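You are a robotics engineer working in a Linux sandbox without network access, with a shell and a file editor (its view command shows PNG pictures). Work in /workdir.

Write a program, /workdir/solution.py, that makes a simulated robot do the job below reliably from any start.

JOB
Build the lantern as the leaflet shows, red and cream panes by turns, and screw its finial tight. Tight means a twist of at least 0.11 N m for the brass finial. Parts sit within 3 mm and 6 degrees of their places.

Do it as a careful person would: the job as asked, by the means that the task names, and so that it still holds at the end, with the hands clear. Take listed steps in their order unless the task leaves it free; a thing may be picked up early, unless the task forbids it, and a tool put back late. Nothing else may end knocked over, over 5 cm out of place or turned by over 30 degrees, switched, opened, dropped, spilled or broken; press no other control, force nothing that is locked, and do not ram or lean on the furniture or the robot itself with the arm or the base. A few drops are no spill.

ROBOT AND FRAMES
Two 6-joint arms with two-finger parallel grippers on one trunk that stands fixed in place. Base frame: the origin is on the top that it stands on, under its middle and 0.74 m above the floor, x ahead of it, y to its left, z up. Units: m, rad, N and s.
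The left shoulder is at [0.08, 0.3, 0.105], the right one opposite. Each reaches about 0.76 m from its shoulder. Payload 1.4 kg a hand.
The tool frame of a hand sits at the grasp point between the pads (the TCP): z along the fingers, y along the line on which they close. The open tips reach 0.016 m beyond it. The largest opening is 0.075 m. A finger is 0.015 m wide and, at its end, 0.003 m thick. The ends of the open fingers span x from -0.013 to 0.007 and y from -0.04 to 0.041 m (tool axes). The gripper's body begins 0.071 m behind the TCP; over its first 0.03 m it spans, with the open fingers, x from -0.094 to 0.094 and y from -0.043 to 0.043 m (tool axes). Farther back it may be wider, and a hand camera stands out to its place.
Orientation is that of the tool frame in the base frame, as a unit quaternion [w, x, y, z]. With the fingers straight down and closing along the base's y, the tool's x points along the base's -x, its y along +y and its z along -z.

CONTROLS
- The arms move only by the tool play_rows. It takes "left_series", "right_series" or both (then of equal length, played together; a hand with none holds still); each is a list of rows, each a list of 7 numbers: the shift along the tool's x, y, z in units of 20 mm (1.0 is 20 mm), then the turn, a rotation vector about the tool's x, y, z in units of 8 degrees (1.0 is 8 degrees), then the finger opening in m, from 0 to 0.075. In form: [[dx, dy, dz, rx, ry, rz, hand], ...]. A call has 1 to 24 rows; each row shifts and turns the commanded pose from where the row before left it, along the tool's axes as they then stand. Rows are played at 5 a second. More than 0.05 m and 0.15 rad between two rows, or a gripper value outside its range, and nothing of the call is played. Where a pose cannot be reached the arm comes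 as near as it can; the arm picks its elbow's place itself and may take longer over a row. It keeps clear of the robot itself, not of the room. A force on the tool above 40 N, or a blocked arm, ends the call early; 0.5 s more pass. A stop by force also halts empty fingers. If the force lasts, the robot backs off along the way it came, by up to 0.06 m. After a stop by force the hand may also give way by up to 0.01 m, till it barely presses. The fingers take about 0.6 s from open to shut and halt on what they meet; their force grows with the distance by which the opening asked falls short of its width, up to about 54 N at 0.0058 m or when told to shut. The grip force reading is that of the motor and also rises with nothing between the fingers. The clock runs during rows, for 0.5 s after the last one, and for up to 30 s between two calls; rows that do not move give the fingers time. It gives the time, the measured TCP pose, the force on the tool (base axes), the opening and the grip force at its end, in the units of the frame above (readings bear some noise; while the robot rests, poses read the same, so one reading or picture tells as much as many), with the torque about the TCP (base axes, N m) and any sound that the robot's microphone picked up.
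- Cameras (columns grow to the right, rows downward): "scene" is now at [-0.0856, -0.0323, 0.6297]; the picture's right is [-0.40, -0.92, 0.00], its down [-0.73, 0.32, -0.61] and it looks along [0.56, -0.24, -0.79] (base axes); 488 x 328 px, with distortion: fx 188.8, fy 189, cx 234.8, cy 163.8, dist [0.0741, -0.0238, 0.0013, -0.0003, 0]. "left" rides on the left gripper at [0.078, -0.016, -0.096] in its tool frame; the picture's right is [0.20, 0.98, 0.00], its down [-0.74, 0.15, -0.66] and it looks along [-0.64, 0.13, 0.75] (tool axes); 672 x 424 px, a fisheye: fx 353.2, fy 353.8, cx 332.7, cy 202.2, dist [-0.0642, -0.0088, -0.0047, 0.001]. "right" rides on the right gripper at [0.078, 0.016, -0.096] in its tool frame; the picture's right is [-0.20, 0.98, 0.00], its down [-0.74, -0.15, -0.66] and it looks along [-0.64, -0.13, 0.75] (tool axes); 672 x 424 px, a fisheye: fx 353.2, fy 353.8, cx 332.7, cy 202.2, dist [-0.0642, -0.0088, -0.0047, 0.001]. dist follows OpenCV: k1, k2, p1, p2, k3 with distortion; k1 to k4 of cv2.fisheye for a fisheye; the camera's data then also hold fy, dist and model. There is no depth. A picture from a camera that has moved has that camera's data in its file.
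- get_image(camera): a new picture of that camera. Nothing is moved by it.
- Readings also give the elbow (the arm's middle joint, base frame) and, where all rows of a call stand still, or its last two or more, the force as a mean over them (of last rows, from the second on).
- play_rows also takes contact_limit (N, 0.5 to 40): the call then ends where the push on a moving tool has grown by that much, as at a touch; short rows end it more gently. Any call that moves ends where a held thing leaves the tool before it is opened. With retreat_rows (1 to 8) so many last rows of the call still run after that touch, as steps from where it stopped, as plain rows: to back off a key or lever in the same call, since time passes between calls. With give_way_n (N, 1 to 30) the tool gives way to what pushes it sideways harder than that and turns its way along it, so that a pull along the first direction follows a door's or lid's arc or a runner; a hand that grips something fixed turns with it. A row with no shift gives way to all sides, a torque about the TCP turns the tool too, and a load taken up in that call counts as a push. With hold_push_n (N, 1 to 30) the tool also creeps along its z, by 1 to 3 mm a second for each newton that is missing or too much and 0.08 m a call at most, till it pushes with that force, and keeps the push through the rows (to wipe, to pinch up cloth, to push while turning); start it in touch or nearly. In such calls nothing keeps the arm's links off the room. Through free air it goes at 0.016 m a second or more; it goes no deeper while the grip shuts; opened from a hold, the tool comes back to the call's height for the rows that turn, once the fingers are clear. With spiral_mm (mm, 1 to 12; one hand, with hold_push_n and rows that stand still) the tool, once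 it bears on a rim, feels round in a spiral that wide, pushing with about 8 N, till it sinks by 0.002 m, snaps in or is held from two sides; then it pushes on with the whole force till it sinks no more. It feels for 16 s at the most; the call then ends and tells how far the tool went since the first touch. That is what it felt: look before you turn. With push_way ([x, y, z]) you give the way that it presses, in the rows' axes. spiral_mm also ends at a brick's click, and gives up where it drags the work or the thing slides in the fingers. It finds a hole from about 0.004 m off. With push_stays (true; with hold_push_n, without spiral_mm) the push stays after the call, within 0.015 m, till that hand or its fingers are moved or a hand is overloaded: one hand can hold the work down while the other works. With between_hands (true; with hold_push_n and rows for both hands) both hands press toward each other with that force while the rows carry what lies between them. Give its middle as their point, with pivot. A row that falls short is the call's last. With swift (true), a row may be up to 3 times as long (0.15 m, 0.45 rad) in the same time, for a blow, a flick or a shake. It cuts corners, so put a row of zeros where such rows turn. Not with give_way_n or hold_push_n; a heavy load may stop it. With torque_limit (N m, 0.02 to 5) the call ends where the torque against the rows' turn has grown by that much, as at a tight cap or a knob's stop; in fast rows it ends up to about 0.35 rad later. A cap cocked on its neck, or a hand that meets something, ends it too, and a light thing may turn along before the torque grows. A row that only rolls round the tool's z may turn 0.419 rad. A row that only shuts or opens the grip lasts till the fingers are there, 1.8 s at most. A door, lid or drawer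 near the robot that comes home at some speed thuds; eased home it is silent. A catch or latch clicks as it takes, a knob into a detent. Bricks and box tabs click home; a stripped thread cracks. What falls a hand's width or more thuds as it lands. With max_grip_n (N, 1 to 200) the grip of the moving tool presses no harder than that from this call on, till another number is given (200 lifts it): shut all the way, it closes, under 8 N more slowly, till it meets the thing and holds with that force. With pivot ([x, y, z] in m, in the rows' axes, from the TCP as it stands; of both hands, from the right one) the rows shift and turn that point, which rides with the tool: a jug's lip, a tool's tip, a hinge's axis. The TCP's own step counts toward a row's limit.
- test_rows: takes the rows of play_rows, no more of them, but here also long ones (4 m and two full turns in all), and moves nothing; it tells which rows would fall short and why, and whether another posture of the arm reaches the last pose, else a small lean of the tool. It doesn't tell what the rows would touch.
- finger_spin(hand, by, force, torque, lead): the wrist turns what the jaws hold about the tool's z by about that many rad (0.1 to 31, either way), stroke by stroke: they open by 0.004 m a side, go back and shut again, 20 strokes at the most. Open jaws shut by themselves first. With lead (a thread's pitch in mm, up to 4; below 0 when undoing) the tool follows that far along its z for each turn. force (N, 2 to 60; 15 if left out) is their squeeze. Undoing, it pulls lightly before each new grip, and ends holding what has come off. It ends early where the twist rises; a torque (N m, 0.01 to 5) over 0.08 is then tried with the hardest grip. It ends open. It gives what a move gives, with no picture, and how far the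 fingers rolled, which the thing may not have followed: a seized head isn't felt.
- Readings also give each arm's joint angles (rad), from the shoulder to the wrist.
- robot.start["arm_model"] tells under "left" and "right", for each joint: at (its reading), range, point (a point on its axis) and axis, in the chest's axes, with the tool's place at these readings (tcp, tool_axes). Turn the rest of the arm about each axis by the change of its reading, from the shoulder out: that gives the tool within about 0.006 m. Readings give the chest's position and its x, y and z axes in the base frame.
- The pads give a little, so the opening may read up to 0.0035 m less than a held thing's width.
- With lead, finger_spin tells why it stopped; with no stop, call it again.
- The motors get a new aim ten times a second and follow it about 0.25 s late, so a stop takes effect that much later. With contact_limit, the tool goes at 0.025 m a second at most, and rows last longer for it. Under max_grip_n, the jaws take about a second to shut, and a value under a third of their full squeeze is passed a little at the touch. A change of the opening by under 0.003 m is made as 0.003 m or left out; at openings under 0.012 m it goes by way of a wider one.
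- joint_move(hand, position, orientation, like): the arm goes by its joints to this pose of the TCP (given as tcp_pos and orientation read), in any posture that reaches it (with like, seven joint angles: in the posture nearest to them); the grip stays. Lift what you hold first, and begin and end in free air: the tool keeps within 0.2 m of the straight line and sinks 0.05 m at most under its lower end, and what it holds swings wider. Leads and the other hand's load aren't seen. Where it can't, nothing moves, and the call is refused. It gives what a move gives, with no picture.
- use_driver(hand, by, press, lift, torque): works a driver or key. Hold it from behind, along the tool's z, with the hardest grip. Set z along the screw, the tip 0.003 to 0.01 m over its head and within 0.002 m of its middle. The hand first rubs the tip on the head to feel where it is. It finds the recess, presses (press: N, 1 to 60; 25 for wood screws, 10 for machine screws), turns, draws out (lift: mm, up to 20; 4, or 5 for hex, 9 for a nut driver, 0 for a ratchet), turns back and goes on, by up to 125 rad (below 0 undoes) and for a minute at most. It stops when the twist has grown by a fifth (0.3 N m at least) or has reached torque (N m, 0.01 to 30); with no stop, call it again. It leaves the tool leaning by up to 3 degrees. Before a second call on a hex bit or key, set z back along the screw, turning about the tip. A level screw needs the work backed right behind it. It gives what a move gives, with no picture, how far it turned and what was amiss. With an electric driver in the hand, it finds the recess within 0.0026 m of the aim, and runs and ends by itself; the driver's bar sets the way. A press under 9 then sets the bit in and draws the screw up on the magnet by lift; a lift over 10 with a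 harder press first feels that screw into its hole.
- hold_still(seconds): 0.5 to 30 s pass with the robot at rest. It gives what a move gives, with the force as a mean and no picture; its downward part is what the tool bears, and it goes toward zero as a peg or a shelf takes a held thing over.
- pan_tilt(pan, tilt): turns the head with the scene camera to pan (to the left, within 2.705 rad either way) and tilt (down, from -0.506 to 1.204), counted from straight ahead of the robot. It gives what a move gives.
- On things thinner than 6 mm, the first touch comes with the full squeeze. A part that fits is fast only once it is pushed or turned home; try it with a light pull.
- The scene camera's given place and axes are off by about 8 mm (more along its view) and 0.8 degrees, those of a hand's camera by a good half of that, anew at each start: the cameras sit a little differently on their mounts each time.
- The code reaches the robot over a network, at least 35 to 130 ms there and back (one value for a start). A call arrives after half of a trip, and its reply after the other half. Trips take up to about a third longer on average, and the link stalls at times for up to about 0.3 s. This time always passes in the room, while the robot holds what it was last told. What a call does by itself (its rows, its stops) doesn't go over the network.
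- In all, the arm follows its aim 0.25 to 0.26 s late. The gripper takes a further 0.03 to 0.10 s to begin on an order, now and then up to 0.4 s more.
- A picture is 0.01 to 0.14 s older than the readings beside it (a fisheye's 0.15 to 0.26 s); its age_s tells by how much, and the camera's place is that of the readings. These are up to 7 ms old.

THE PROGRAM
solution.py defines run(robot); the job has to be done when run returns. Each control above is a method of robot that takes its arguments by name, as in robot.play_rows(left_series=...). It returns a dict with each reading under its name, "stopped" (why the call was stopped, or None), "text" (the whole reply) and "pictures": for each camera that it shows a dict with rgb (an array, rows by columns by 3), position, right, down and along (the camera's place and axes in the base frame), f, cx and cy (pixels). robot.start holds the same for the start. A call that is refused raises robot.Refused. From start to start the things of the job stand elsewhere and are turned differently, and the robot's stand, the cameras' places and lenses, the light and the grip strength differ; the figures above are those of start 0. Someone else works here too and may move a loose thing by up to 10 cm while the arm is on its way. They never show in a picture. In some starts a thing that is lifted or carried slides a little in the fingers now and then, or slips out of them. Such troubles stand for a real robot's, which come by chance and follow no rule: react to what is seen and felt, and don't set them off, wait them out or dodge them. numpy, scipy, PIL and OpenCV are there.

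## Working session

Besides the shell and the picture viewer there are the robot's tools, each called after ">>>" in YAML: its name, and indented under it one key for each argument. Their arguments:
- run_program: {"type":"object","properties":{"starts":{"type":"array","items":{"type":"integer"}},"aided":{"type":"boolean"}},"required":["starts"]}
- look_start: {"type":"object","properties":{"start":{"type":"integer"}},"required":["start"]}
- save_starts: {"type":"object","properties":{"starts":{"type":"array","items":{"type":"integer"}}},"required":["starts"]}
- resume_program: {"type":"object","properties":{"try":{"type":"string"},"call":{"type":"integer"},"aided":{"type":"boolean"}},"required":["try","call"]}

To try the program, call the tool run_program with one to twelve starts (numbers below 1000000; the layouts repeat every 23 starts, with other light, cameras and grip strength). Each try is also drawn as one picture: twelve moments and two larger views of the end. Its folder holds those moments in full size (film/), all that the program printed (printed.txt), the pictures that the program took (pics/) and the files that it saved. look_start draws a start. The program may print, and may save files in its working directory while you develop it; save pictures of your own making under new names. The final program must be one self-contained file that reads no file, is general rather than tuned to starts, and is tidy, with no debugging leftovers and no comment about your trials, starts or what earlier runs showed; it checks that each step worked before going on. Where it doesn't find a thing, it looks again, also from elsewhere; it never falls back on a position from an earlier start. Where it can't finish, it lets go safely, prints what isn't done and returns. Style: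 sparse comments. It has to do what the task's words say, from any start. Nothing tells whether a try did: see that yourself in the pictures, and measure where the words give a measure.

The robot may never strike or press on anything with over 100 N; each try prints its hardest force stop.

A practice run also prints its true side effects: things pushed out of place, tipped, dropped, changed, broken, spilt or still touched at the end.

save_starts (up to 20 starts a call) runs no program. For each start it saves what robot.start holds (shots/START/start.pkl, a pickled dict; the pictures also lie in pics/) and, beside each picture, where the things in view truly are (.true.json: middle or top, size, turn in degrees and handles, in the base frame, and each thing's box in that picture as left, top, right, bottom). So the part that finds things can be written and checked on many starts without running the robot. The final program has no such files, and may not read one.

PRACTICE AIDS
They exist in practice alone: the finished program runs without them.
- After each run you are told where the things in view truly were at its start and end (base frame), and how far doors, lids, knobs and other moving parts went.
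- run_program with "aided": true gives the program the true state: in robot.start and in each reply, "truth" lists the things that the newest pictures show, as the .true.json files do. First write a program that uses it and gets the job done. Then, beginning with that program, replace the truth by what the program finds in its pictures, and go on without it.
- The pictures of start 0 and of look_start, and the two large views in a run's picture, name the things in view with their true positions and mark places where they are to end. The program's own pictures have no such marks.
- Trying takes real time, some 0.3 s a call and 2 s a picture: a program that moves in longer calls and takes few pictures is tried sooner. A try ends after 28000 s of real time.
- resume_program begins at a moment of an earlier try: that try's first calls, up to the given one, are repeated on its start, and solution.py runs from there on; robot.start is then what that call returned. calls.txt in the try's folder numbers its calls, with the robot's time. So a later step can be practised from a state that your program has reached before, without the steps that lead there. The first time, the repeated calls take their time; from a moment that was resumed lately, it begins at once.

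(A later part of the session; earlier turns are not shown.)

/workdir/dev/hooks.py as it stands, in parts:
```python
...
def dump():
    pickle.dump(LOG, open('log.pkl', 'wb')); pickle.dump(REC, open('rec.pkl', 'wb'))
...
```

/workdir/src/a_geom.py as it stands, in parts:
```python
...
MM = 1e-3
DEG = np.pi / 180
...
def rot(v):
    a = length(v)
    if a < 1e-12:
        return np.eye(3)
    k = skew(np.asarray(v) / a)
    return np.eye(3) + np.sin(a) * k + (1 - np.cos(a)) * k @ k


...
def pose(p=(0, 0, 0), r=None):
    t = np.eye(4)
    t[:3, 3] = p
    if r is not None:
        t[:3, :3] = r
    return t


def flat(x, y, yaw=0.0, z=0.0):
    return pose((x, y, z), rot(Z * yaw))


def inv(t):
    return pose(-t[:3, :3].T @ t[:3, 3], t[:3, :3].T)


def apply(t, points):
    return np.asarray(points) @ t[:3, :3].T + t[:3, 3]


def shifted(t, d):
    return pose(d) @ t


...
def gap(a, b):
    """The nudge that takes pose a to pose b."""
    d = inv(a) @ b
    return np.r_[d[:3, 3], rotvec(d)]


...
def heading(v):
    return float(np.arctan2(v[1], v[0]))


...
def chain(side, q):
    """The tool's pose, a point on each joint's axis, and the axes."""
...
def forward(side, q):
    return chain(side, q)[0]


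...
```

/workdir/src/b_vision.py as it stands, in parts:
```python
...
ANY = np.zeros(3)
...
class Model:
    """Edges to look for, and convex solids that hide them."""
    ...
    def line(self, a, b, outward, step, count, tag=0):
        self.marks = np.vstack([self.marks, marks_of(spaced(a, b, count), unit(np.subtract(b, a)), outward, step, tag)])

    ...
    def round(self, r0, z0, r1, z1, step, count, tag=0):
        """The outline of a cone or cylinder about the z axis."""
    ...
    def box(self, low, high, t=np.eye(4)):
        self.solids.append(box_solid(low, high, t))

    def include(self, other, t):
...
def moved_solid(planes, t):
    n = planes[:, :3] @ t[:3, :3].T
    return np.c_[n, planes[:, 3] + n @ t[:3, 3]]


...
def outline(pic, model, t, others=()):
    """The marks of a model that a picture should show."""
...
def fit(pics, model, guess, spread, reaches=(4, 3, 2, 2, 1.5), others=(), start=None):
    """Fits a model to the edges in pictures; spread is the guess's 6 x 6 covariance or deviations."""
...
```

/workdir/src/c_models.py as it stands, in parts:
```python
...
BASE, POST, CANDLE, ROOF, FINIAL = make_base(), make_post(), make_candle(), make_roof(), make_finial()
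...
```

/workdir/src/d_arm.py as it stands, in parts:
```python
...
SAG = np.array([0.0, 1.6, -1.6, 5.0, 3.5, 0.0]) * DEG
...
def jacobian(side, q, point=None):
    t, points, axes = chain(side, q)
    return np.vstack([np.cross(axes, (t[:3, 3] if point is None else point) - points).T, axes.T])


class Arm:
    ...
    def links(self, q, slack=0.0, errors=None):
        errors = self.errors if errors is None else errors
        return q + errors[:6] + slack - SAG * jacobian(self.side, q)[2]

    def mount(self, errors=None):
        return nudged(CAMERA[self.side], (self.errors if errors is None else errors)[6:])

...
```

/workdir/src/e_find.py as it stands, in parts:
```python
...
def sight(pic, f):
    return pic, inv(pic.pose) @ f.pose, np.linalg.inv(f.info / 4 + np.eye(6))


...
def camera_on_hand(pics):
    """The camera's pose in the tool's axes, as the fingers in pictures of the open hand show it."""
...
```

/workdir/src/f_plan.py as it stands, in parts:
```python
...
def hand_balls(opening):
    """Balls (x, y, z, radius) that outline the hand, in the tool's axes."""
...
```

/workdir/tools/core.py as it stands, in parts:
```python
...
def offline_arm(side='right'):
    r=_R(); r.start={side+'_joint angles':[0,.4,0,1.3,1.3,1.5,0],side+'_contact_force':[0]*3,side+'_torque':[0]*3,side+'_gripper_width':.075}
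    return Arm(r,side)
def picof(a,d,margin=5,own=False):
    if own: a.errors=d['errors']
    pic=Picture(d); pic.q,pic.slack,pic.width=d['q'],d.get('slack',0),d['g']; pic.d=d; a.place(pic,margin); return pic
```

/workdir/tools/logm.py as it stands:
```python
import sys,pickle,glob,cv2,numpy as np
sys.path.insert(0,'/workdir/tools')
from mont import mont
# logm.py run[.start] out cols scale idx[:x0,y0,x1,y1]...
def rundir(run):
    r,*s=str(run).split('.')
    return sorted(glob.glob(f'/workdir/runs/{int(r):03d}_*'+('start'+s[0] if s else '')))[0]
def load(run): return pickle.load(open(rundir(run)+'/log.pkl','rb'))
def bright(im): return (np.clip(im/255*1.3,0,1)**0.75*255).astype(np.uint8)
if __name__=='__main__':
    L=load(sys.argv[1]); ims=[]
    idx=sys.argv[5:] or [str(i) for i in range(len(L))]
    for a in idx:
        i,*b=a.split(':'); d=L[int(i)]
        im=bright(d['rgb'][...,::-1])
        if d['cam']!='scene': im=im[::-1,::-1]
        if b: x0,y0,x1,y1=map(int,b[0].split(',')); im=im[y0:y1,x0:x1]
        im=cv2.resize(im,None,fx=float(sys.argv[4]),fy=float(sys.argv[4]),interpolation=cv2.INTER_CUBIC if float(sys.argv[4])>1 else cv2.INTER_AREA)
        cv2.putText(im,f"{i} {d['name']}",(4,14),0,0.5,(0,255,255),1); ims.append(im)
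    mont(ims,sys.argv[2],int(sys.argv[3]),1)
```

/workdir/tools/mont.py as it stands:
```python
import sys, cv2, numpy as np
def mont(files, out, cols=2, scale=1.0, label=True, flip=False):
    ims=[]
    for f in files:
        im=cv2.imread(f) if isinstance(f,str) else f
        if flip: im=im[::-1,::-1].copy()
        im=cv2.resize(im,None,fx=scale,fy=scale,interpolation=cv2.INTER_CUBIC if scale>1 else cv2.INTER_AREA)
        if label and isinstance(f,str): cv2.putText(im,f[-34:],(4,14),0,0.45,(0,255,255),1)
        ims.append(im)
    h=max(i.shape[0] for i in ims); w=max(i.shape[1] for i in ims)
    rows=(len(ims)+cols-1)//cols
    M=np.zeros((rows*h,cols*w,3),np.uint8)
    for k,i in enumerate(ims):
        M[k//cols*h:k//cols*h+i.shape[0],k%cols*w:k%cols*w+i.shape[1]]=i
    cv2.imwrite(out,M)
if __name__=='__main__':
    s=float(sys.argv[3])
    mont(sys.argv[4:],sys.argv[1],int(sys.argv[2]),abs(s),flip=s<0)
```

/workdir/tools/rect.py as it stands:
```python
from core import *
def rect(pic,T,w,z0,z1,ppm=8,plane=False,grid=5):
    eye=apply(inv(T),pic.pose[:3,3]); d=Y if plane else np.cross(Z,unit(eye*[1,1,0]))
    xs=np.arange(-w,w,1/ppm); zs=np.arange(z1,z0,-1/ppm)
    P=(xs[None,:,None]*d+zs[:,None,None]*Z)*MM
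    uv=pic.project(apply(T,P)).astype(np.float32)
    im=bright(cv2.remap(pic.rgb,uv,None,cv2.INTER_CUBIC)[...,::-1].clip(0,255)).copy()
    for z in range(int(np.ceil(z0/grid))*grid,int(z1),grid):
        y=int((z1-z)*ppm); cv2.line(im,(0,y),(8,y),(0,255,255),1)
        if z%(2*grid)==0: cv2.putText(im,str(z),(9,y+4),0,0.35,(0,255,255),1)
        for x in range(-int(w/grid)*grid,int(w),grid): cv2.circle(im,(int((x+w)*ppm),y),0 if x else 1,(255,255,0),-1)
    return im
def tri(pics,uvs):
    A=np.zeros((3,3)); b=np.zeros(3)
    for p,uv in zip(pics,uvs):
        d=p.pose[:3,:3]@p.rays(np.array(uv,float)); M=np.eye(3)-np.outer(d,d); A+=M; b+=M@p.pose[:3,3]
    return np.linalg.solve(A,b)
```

View /workdir/view/a.png

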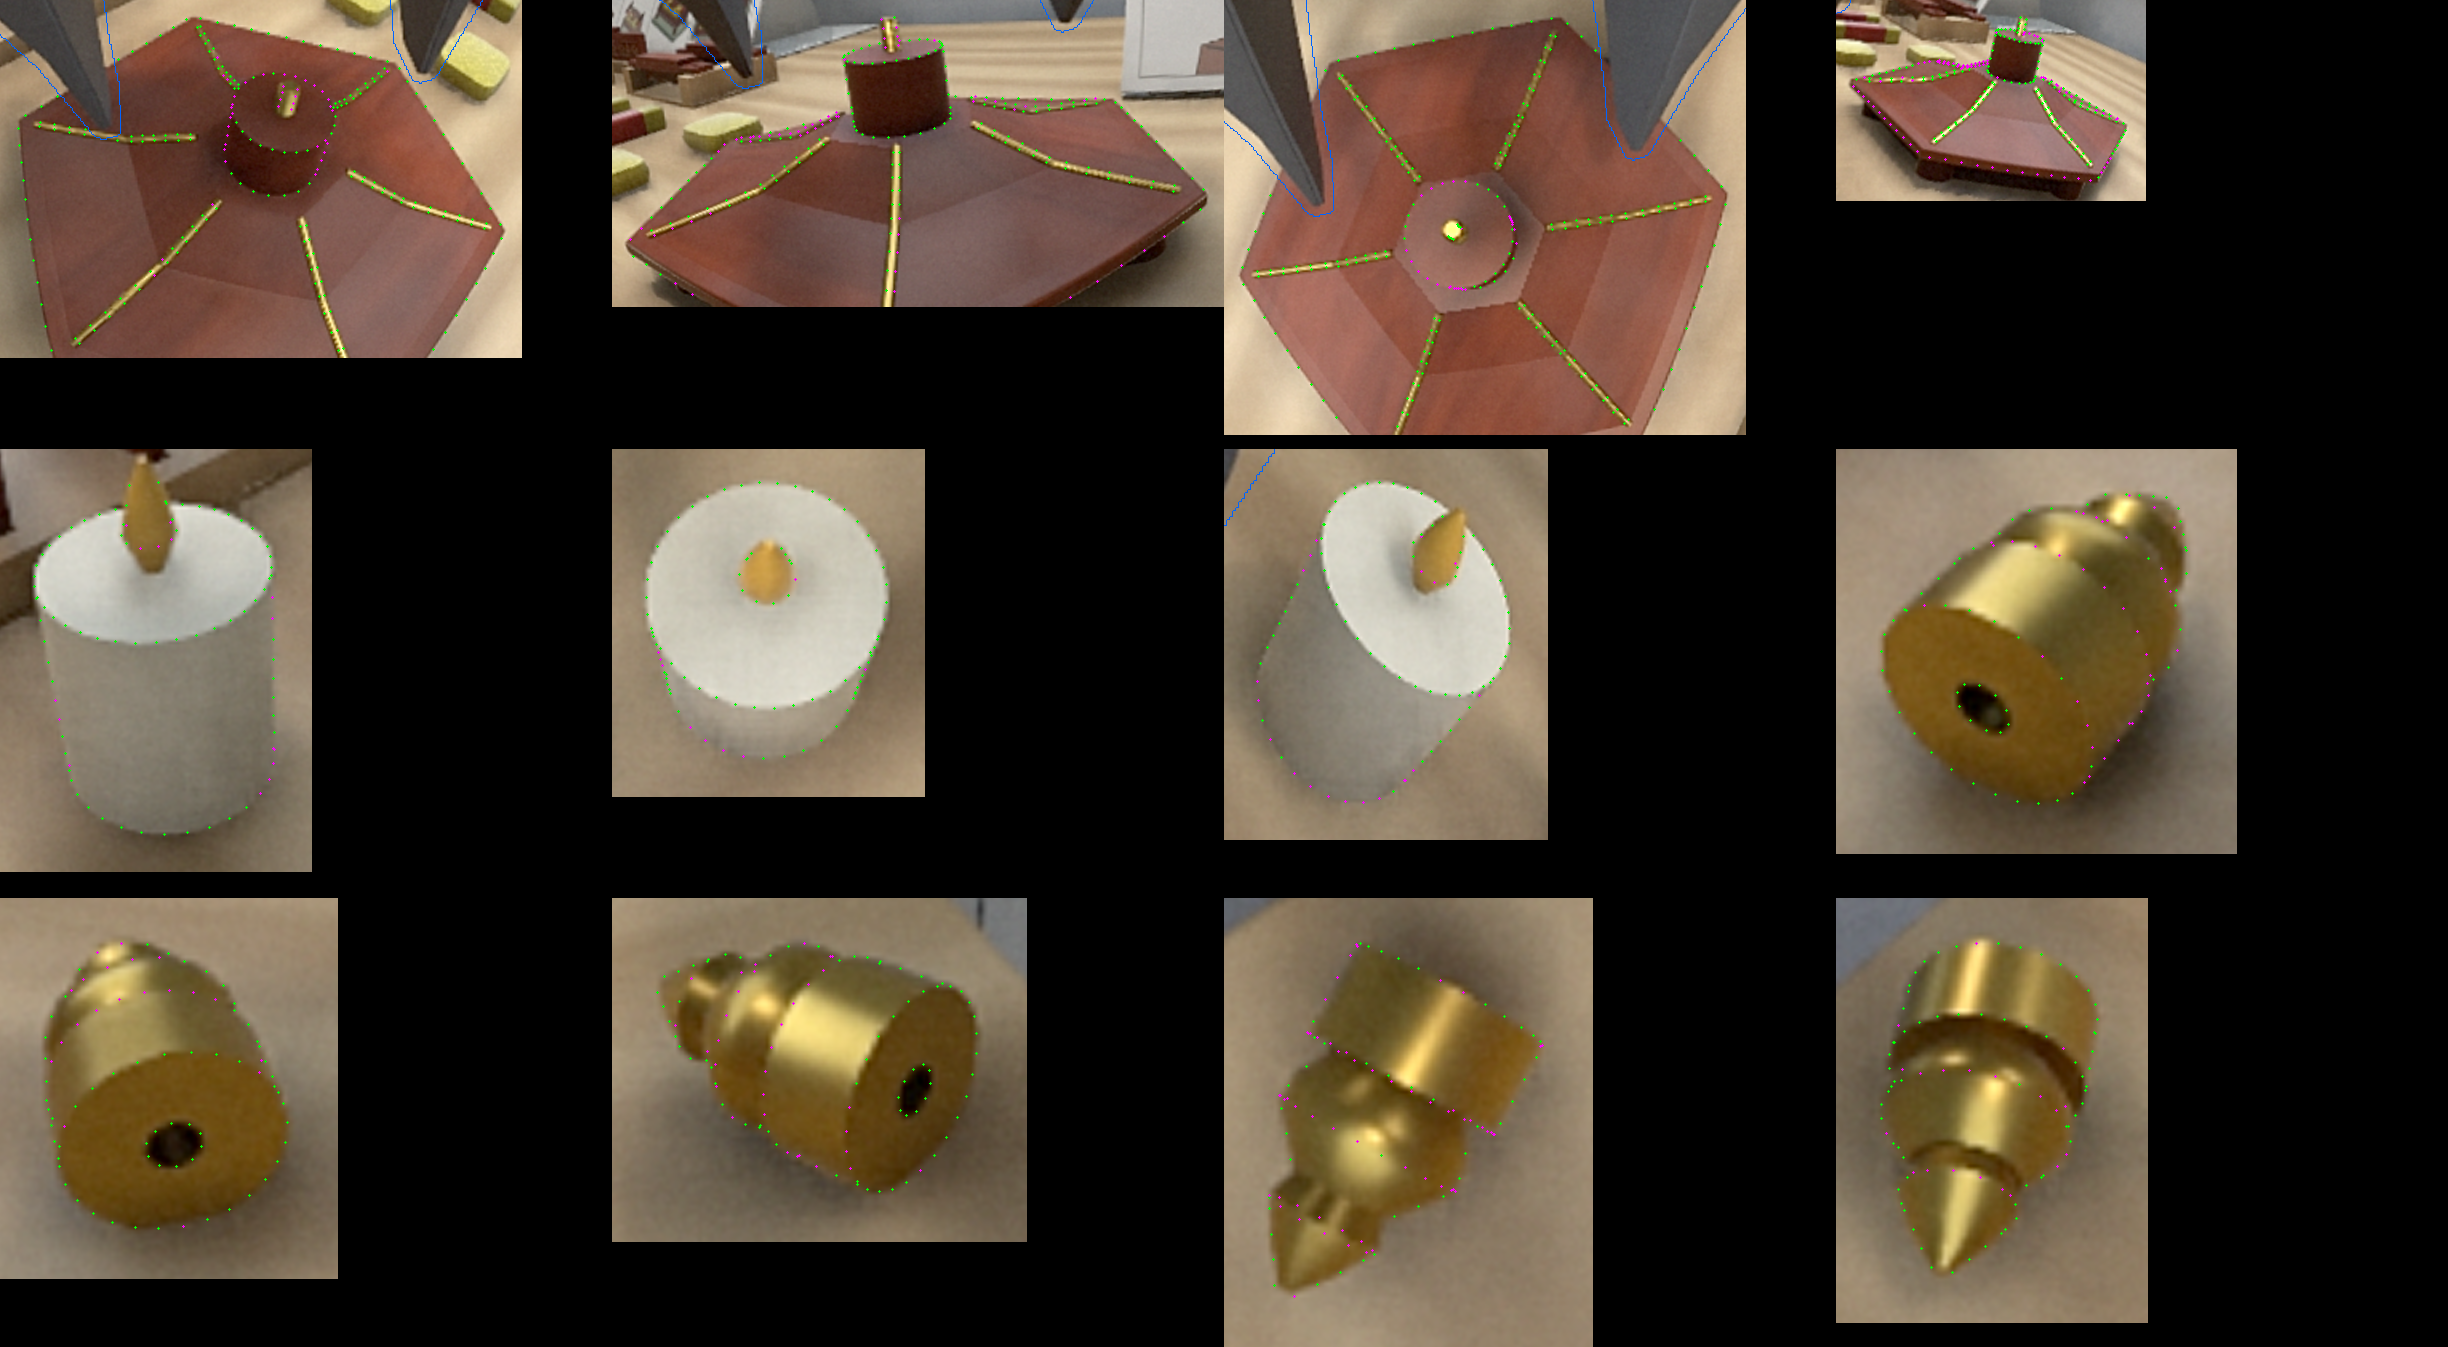

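```bash
cd /workdir; python3 tools/logm.py 11 /workdir/view/a.png 2 4 28:440,240,640,380 31:240,20,380,100 29:300,120,450,240 21:130,300,330,424
```

```text
(no output)
```

View /workdir/view/a.png

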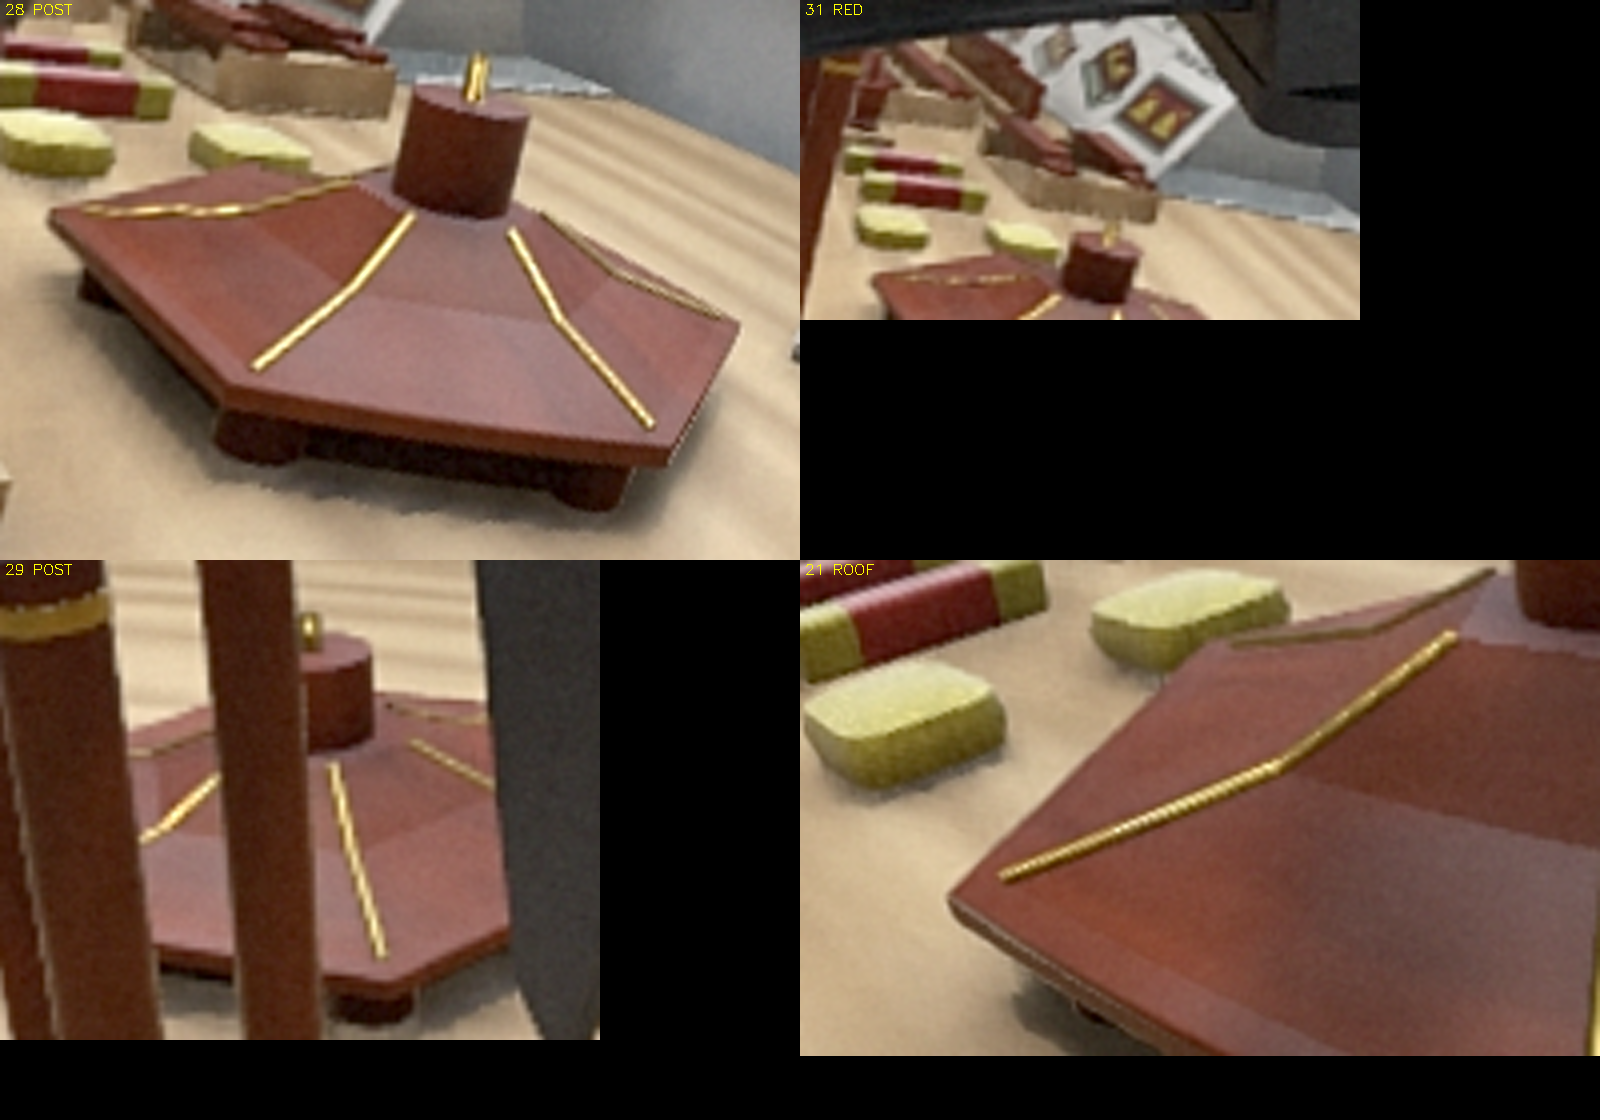

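```bash
cd /workdir; sed -i 's/def make_roof(eave=.*/def make_roof(eave=17.0, under=13.0, r0=24.0, z0=37.0, r1=48.3, z1=25.9, r2=85.0, z2=18.7, rib=0.86, hub=14.8, hub0=36.1, top=58.0, stud=2.1, tip=68.0):/; s/def make_candle(r=.*/def make_candle(r=19.0, top=45.5, flame=4.3, belly=52.3):/; s/def make_finial(r=.*/def make_finial(r=12.7, top=12.0, ra=10.3, za=14.0, rb=11.9, zb=20.0, rc=6.0, zc=27.5, rd=7.2, zd=31.2, hole=3.1, tip=41.5):/' src/c_models.py
cd tools; cat > t16.py <<'EOF'
from bundle import *
L=load(11); err,B,parts=pickle.load(open(rundir(11)+'/cal.pkl','rb'))
a=offline_arm(); a.errors=err
P=[picof(a,d) for d in L]
get=lambda k:sorted([shifted(T,Z*B[2,3]) for kk,T in parts if kk==k],key=lambda T:T[0,3])
RACK=Model(); 
for x in(-.023,.023):
    for y in (-.046,0,.046): RACK.include(POST,pose((x,y,.002)))
RACK.box((-.039,-.065,0),(.039,.065,.014))
for s in(-1,1):
    RACK.line((s*.039,-.065,.014),(s*.039,.065,.014),s*X,ANY,12); RACK.line((-.039,s*.065,.014),(.039,s*.065,.014),s*Y,ANY,8)
marks=[(BASE,B),(ROOF,get('ROOF')[0]),(CANDLE,get('CANDLE')[0]),(RACK,flat(.2452,.0244,0,B[2,3]))]
allS=[(k,[moved_solid(s,shifted(T,Z*B[2,3])) for s in globals()[k].solids]) for k,T in parts]
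S=[]
for j,(m,T) in enumerate(marks):
    oth=[s for k,ss in allS if k!=['BASE','ROOF','CANDLE','POST'][j] for s in ss]
    for i,p in enumerate(P):
        if len(outline(p,m,T,oth))<(50 if m is CANDLE else 120): continue
        f=fit(p,m,T,[.006]*3+[.02]*3,(9,7,5,4,3,2,2,1.5),oth)
        if f.match>0.6 and f.seen>40: S.append((j,i,)+sight(p,f))
print([(j,i) for j,i,*_ in S])
pickle.dump(([(j,i,p.q,p.slack,seen,c) for j,i,p,seen,c in S],[T for _,T in marks],camera_on_hand(P[:6])),open('/workdir/view/s11.pkl','wb'))
EOF
time python3 t16.py
cat > t17.py <<'EOF'
from core import *
S,T0,fing=pickle.load(open('/workdir/view/s11.pkl','rb'))
a=offline_arm(); err=pickle.load(open(rundir(11)+'/cal.pkl','rb'))[0]
W=[np.linalg.inv(np.linalg.cholesky(c+np.diag([.5*MM]*3+[.12*DEG]*3)**2)) for *_,c in S]
def trial(name,sd_sag=1e-6,sd_stand=1e-6,sd_z=1e-6,sd_gain=1e-6,sd_slack=1e-6,verbose=False):
    usual=np.r_[.05*DEG,[2*DEG]*5,[5*MM]*3,[.7*DEG]*3,[sd_sag]*4,[sd_stand]*2,sd_z,[sd_gain]*6,sd_slack]; n=len(usual)
    def cam(x,q,sl):
        l=a.links(q,sl*(1+x[25]),x[:12]); l[1:5]-=x[12:16]*(SAG*jacobian('right',q)[2])[1:5]; l+=x[19:25]*(q-[0,.5,1.3,1.2,1.57,0])
        return pose(Z*x[18],rot([x[16],x[17],0]))@forward('right',l)@a.mount(x[:12])
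    def placed(x,j): d=x[n+3*j:n+3*j+3]; return flat(T0[j][0,3]+d[0],T0[j][1,3]+d[1],heading(T0[j][:3,0])+d[2])
    def res(x): return [gap(inv(cam(x,q,sl))@placed(x,j),seen) for j,i,q,sl,seen,c in S]
    def f(x):
        rows=[w@r for w,r in zip(W,res(x))]; rows=[r/(1+r@r/16)**.25 for r in rows]
        return np.concatenate(rows+[gap(a.mount(x[:12]),s)/np.r_[[MM]*3,[.6*DEG]*3] for s in fing]+[x[:n]/usual,x[n:]/.3])
    r=least_squares(f,np.r_[err,np.zeros(n-12+12)],x_scale=np.r_[usual,np.full(12,.01)]); x=r.x
    R=np.array(res(x))/np.r_[[MM]*3,[DEG]*3]; J=np.array([s[0] for s in S])
    print(name,'cost %.0f'%(2*r.cost),'rms',np.sqrt((R[J<2]**2).mean(0)).round(2),(x[:12]/np.r_[[DEG]*6,[MM]*3,[DEG]*3]).round(1),x[12:16].round(2),(x[16:18]/DEG).round(2),round(x[18]/MM,1),x[19:26].round(3))
    if verbose:
        for s,e in zip(S,R): print(s[0],s[1],e.round(1),(s[2]/DEG).round())
        print([placed(x,j)[:2,3] for j in range(4)])
trial('plain'); trial('z',sd_z=.005); trial('stand',sd_z=.005,sd_stand=DEG); trial('sag',sd_sag=.5); trial('gain',sd_gain=.02); trial('slack',sd_slack=1);trial('all',.5,DEG,.005,.02,1,True)
EOF
python3 t17.py
```

```text
[(0, 1), (0, 2), (0, 3), (0, 4), (0, 5), (0, 7), (0, 9), (0, 10), (0, 11), (0, 12), (0, 13), (0, 14), (0, 15), (0, 16), (0, 25), (0, 27), (0, 29), (0, 30), (0, 31), (0, 33), (1, 2), (1, 3), (1, 4), (1, 11), (1, 17), (1, 18), (1, 19), (1, 20), (1, 21), (1, 22), (1, 23), (1, 24), (1, 25), (1, 26), (1, 27), (1, 28), (1, 30), (2, 0), (2, 1), (2, 2), (2, 6), (2, 8), (2, 10), (2, 25), (2, 35), (2, 37), (2, 38), (2, 39), (2, 40), (3, 2), (3, 3), (3, 4), (3, 11), (3, 17), (3, 18), (3, 19), (3, 22)]
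plain cost 928 rms [1.98 1.04 1.77 0.56 0.64 0.21] [ 0.  -0.  -0.5 -3.4 -0.4 -1.4  0.6 -2.4  1.8 -0.1  0.3  0.3] [-0.  0. -0.  0.] [-0. -0.] 0.0 [-0.  0. -0.  0. -0. -0. -0.]
z cost 915 rms [1.89 1.04 1.66 0.59 0.62 0.21] [ 0.  -0.  -0.2 -3.7 -0.4 -1.4  0.5 -3.   2.3 -0.1  0.3  0.3] [-0.  0. -0.  0.] [-0. -0.] 2.5 [-0.  0. -0.  0. -0. -0. -0.]
stand cost 492 rms [1.5  1.15 1.02 0.28 0.21 0.18] [ 0.   0.7  0.1 -4.  -0.6 -1.2  0.8 -1.7  3.1  0.3  0.3  0.2] [-0.  0. -0.  0.] [-0.05 -1.47] -1.1 [-0.  0. -0.  0. -0.  0. -0.]
sag cost 888 rms [1.8  0.99 1.66 0.57 0.64 0.21] [ 0.  -0.2  0.1 -3.6 -0.4 -1.4  0.6 -1.7  1.  -0.1  0.3  0.3] [ 0.16  0.64 -0.36  0.02] [-0. -0.] 0.0 [-0.  0.  0. -0.  0. -0. -0.]
gain cost 905 rms [1.77 1.02 1.85 0.55 0.65 0.2 ] [ 0.  -0.1 -0.2 -3.7 -0.4 -1.3  0.6 -1.7  1.2 -0.   0.3  0.3] [-0.  0. -0.  0.] [-0. -0.] 0.0 [-0.002  0.005  0.001  0.005  0.    -0.001 -0.   ]
slack cost 874 rms [1.79 1.07 1.68 0.55 0.64 0.28] [ 0.  -0.1 -0.4 -3.5 -0.4 -1.4  0.5 -2.5  1.7 -0.1  0.3  0.3] [ 0.  0. -0. -0.] [-0. -0.] 0.0 [-0.    0.   -0.   -0.    0.   -0.   -0.72]
all cost 384 rms [1.2  0.92 0.85 0.27 0.18 0.22] [ 0.   1.   0.2 -4.2 -0.5 -1.2  0.8 -1.9  3.2  0.4  0.3  0.2] [-0.42 -0.27 -0.14  0.3 ] [-0.04 -1.47] 0.2 [-0.002  0.003 -0.     0.    -0.    -0.001 -0.73 ]
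0 1 [-0.2  0.5  0.6 -0.  -0.1 -0. ] [-15. -26. 107.  85.  90.   0.]
0 2 [-1.1 -1.4 -0.8 -0.3  0.2 -0.1] [ 20. -27. 108.  85.  89.  -2.]
0 3 [ 1.6 -0.8  0.3 -0.4 -0.2 -0. ] [ 56. -27. 108.  85.  90.   1.]
0 4 [-0.3  0.5 -0.1 -0.  -0.1 -0.2] [ 43. -13. 100.  79.  87.  69.]
0 5 [-0.1  0.4 -0.4  0.1 -0.   0.2] [  8. -14.  99.  79.  87.  69.]
0 7 [-0.6 -0.1  0.  -0.2  0.2  0.1] [ -3. -13.  99.  79.  93. -69.]
0 9 [ 1.7 -1.8  2.7 -0.1 -0.1  0.3] [-73. -13. 100.  79.  93. -69.]
0 10 [-0.5  0.5 -0.2  0.2  0.1  0.3] [-41.   5.  84.  71.  92. -72.]
0 11 [-1.5 -0.6  0.9 -0.3  0.3 -0.2] [ 23.   5.  83.  71.  92. -74.]
0 12 [-1.3 -0.  -0.6 -0.1  0.3  0.2] [ 25.  19.  92.  74.  95. -91.]
0 13 [ 0.3 -0.8  0.6  0.  -0.  -0.3] [ 14.  -7. 124.  39.  83. -41.]
0 14 [0.8 1.4 0.8 0.2 0.1 0.2] [ 21. -20. 145.  16. 102.  23.]
0 15 [ 0.5 -0.2 -0.3  0.1 -0.2 -0.1] [10. 19. 92. 68. 87. 35.]
0 16 [-0.7  0.5 -0.3  0.1  0.1  0.1] [ 27.  27.  81.  85. 113. 113.]
0 25 [ 0.2 -0.4 -0.5 -0.4  0.1 -0. ] [40. 10. 89. 77. 83. 68.]
0 27 [ 1.2 -0.9 -0.6 -0.2 -0.2  0. ] [ 49.   5.  93.  77. 100.  97.]
0 29 [ 1.4  0.3  0.2  0.1 -0.1  0. ] [ 61.  -5. 114.  57.  94.  22.]
0 30 [-1.1 -0.  -0.4  0.1  0.3 -0.2] [ 76. -19. 132.  44. 121.  75.]
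0 31 [ 1.3  0.1  0.4  0.7 -0.1 -0.1] [-23. -38. 127.  76.  81. -98.]
0 33 [-2.2 -0.9 -0.8  0.1  0.3  0. ] [-36.  25.  88.  61.  67. -64.]
1 2 [ 2.1 -0.9 -1.5  0.3 -0.2  0.9] [ 20. -27. 108.  85.  89.  -2.]
1 3 [ 1.  -0.6  1.5  0.3  0.3  0.2] [ 56. -27. 108.  85.  90.   1.]
1 4 [-0.3 -0.8  1.2  0.   0.3 -0.2] [ 43. -13. 100.  79.  87.  69.]
1 11 [ 0.3  0.5 -0.9  0.1  0.1  0.2] [ 23.   5.  83.  71.  92. -74.]
1 17 [-2.5  0.8  1.  -0.1  0.4  0.3] [ 44.  36.  63.  76.  81. -99.]
1 18 [ 0.6  0.  -0.8 -0.3 -0.1 -0.1] [ 32.  21.  89.  54.  62. -90.]
1 19 [-0.5  0.1 -0.5  0.1  0.2 -0. ] [ 56.  49.  47.  82. 109. -45.]
1 20 [ 0.2 -0.2  0.  -0.   0.3 -0.1] [ 37.  14. 108.  24.  71. -41.]
1 21 [-0.1 -0.8 -0.2 -0.   0.   0.3] [ 43.   9. 115.  14.  90.   1.]
1 22 [-0.8  0.1 -0.  -0.   0.1 -0.1] [29. 36. 71. 68. 68. 86.]
1 23 [ 1.2  1.6 -1.   0.3 -0.2 -0.1] [ 46.  23.  83.  61. 101. 103.]
1 24 [ 0.9  0.2 -0.6  0.2  0.1  0. ] [32. 10. 95. 71. 66. 58.]
1 25 [-0.3 -0.7 -0.1  0.2  0.1  0.2] [40. 10. 89. 77. 83. 68.]
1 26 [ 0.5 -0.3 -0.7  0.3  0.1  0. ] [33. 16. 87. 85. 71. 80.]
1 27 [-0.8  0.4  0.8  0.4  0.2  0.1] [ 49.   5.  93.  77. 100.  97.]
1 28 [-3.6 -0.  -0.6  0.2 -0.   0.3] [ 46. -27. 140.  35.  67. -48.]
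1 30 [ 0.5  3.5 -1.6  0.9  0.1  0.1] [ 76. -19. 132.  44. 121.  75.]
2 0 [ 3.6  2.9  1.7  0.4 -0.6 21. ] [-51. -28. 108.  85.  90.  -1.]
2 1 [-0.3 -1.1 -0.4 -0.3 -0.  20.7] [-15. -26. 107.  85.  90.   0.]
2 2 [-0.3 -1.8  1.1 -0.6  0.  20.8] [ 20. -27. 108.  85.  89.  -2.]
2 6 [ 1.5  1.2  0.1 -0.1 -0.4 20.5] [-27. -14. 100.  79.  88.  69.]
2 8 [ 0.5  0.8  0.5  0.2 -0.6 20.4] [-39. -14. 101.  78.  94. -69.]
2 10 [-0.  -0.   0.8  0.3 -0.4 20.9] [-41.   5.  84.  71.  92. -72.]
2 25 [-0.5  1.3  0.9 -0.4  0.8 20.6] [40. 10. 89. 77. 83. 68.]
2 35 [-0.3 -1.3  0.6 -0.3  0.1 20.6] [-46.  25.  96.  54.  67.  63.]
2 37 [ 0.2  0.9  0.   0.2 -0.5 20.7] [ -49.    8.  103.   83.   67. -111.]
2 38 [-1.1  1.1  0.8  0.1 -0.1 20.7] [-39.  23.  87.  85.  90.   1.]
2 39 [ 0.3 -0.2  1.   0.   0.1 20.5] [-39.   0. 110.  69.  99.  60.]
2 40 [ 1.  -0.8  1.4 -0.3 -0.4 20.6] [-52.   2. 111.  72.  86.  88.]
3 2 [ 0.8  0.3 -3.2  0.2 -0.3  0.2] [ 20. -27. 108.  85.  89.  -2.]
3 3 [ 1.9  1.6 -0.4  0.5 -0.6  0.2] [ 56. -27. 108.  85.  90.   1.]
3 4 [ 0.4  0.2  0.1  0.2 -0.1  0.1] [ 43. -13. 100.  79.  87.  69.]
3 11 [ 0.3 -2.5  1.9 -0.4 -0.1 -0.1] [ 23.   5.  83.  71.  92. -74.]
3 17 [ 1.8  0.7  2.5 -0.2 -0.1  0.8] [ 44.  36.  63.  76.  81. -99.]
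3 18 [ 1.6 -1.9  1.6 -0.2  0.  -0.5] [ 32.  21.  89.  54.  62. -90.]
3 19 [-0.2  0.2  0.3  0.7  0.4 -0.2] [ 56.  49.  47.  82. 109. -45.]
3 22 [ 0.9  0.7  1.7  0.6 -0.4 -0.2] [29. 36. 71. 68. 68. 86.]
[array([ 0.4105, -0.2007]), array([0.4081, 0.0335]), array([ 0.2794, -0.4744]), array([0.2458, 0.0258])]
real	0m4.712s
user	0m4.711s
sys	0m0.199s
```

```bash
cd /workdir/tools; cat > t18.py <<'EOF'
from core import *
def segd(P,a,b):
    t=np.clip((P-a)@(b-a)/((b-a)@(b-a)),0,1); return np.linalg.norm(P-a-t[:,None]*(b-a),axis=1)
for run in ('11','10.11'):
    R=pickle.load(open(rundir(run)+'/rec.pkl','rb')); rows=[]
    for r in R:
        if r['side']!='right': continue
        t,p,_=chain('right',r['q']); hb=hand_balls(.075); P=apply(t,hb[:,:3])
        d1=segd(P,p[0]*[1,1,0],p[0]+.02*Z)-hb[:,3]; d2=segd(P,p[1],p[2])-hb[:,3]
        bad=any('out of reach' in e for e in r.get('extra',[]))
        if bad: print(r['extra'],(r['q']/DEG).round(),d1.min().round(3),hb[d1.argmin()],d2.min().round(3),hb[d2.argmin()],t[:3,3])
        else: rows.append((d1.min(),d2.min()))
    print(np.sort(np.array(rows),0)[:6].T)
EOF
python3 t18.py; python3 - <<'EOF'
import pickle
s=pickle.load(open('/workdir/shots/0/start.pkl','rb'))
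print(s.keys()); print(s['text'][-900:]); print(s['arm_model']['right'])
EOF
```

```text
["right hand out of reach, approached as far as the arm can: row 15 (row 15: the arm would meet the robot's body; short by 0.017 m and 0.105 rad)"] [-42. -57. 137.  63.  70. -37.] 0.042 [ 0.083  0.016 -0.1    0.019] 0.046 [ 0.083  0.016 -0.1    0.019] [ 0.189  -0.3733  0.1386]
["right hand out of reach, approached as far as the arm can: row 1 (row 1: the arm would meet the robot's body; short by 0.005 m and 0.07 rad)"] [-42. -57. 137.  63.  70. -36.] 0.04 [ 0.083  0.016 -0.1    0.019] 0.044 [ 0.083  0.016 -0.1    0.019] [ 0.189  -0.3718  0.1391]
["right hand out of reach, approached as far as the arm can: row 1 (row 1: the arm would meet the robot's body; short by 0.009 m and 0.105 rad)"] [-41. -57. 137.  63.  70. -36.] 0.04 [ 0.083  0.016 -0.1    0.019] 0.044 [ 0.083  0.016 -0.1    0.019] [ 0.1894 -0.3709  0.1391]
[[0.0397 0.0397 0.0417 0.1021 0.1331 0.1333]
 [0.0437 0.0437 0.0453 0.0775 0.0775 0.0776]]
["right hand out of reach, approached as far as the arm can: row 6 (row 6: the arm would meet the robot's body; short by 0.002 m and 0.122 rad)"] [ -9. -30. 133.  67.  89.   4.] 0.051 [ 0.083  0.016 -0.1    0.019] 0.04 [ 0.083  0.016 -0.1    0.019] [ 0.1977 -0.3158  0.0896]
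[[0.051  0.0744 0.1001 0.1126 0.1338 0.1341]
 [0.0402 0.0474 0.0573 0.0782 0.0785 0.0785]]
dict_keys(['stopped', 'text', 'time_s', 'left_tcp_pos', 'left_orientation', 'left_contact_force', 'left_torque', 'left_gripper_width', 'left_grip_force', 'left_joint angles', 'left_elbow', 'right_tcp_pos', 'right_orientation', 'right_contact_force', 'right_torque', 'right_gripper_width', 'right_grip_force', 'right_joint angles', 'right_elbow', 'chest position', 'chest axes', 'head pan, tilt', 'pictures', 'arm_model'])
time_s: 0.0
left_tcp_pos: [0.3967, 0.2937, 0.1129]
left_orientation: [-0.006, -0.004, 1.0, -0.007]
left_contact_force: [0.4, -0.4, 0.7]
left_torque: [0.01, 0.02, 0.02]
left_gripper_width: 0.0749
left_grip_force: 0.1
left_joint angles: [0.01, 0.436, 0.0, 1.34, 1.377, 1.557, 0.019]
left_elbow: [0.192, 0.299, 0.3441]
right_tcp_pos: [0.1866, -0.6301, 0.1281]
right_orientation: [0.003, 0.01, 1.0, -0.019]
right_contact_force: [0.6, -1.1, -0.1]
right_torque: [-0.02, 0.0, 0.0]
right_gripper_width: 0.0749
right_grip_force: 0.0
right_joint angles: [-1.089, 0.356, 0.0, 1.391, 1.358, 1.583, -1.07]
right_elbow: [0.1119, -0.3991, 0.353]
chest position: [0.0001, 0.0002, 0.105]
chest axes: [[1.0, 0.0, 0.0], [0.0, 1.0, 0.0], [0.0, 0.0, 1.0]]
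head pan, tilt: [-0.41, 0.915]
{'at': [-1.08961, 0.35535, 0.0, 1.3919, 1.35804, 1.58319, -1.06919], 'range': [[-2.58309, 3.01942], [-1.53589, 2.05949], [0.0, 0.0], [0.03491, 3.05433], [-1.53589, 1.53589], [0.03491, 3.10669], [-2.05949, 2.05949]], 'point': [[0.06, -0.3, -0.0409], [0.0693, -0.3177, 0.0], [0.0693, -0.3177, 0.0], [0.1118, -0.3992, 0.2475], [0.2283, -0.6223, 0.2636], [0.2478, -0.6597, 0.1911], [0.2297, -0.626, 0.1544]], 'axis': [[0.0, 0.0, 1.0], [0.8865, 0.4628, 0.0], [0.0, 0.0, 0.0], [0.8865, 0.4628, 0.0], [0.8865, 0.4628, 0.0], [-0.4625, 0.8859, -0.0363], [0.0059, -0.0379, -0.9993]], 'slides': [False, False, False, False, False, False, False], 'tcp': [0.1865, -0.6301, 0.0232], 'tool_axes': [[-0.9998, 0.0205, -0.0066], [0.0208, 0.9991, -0.0378], [0.0059, -0.0379, -0.9993]]}
```

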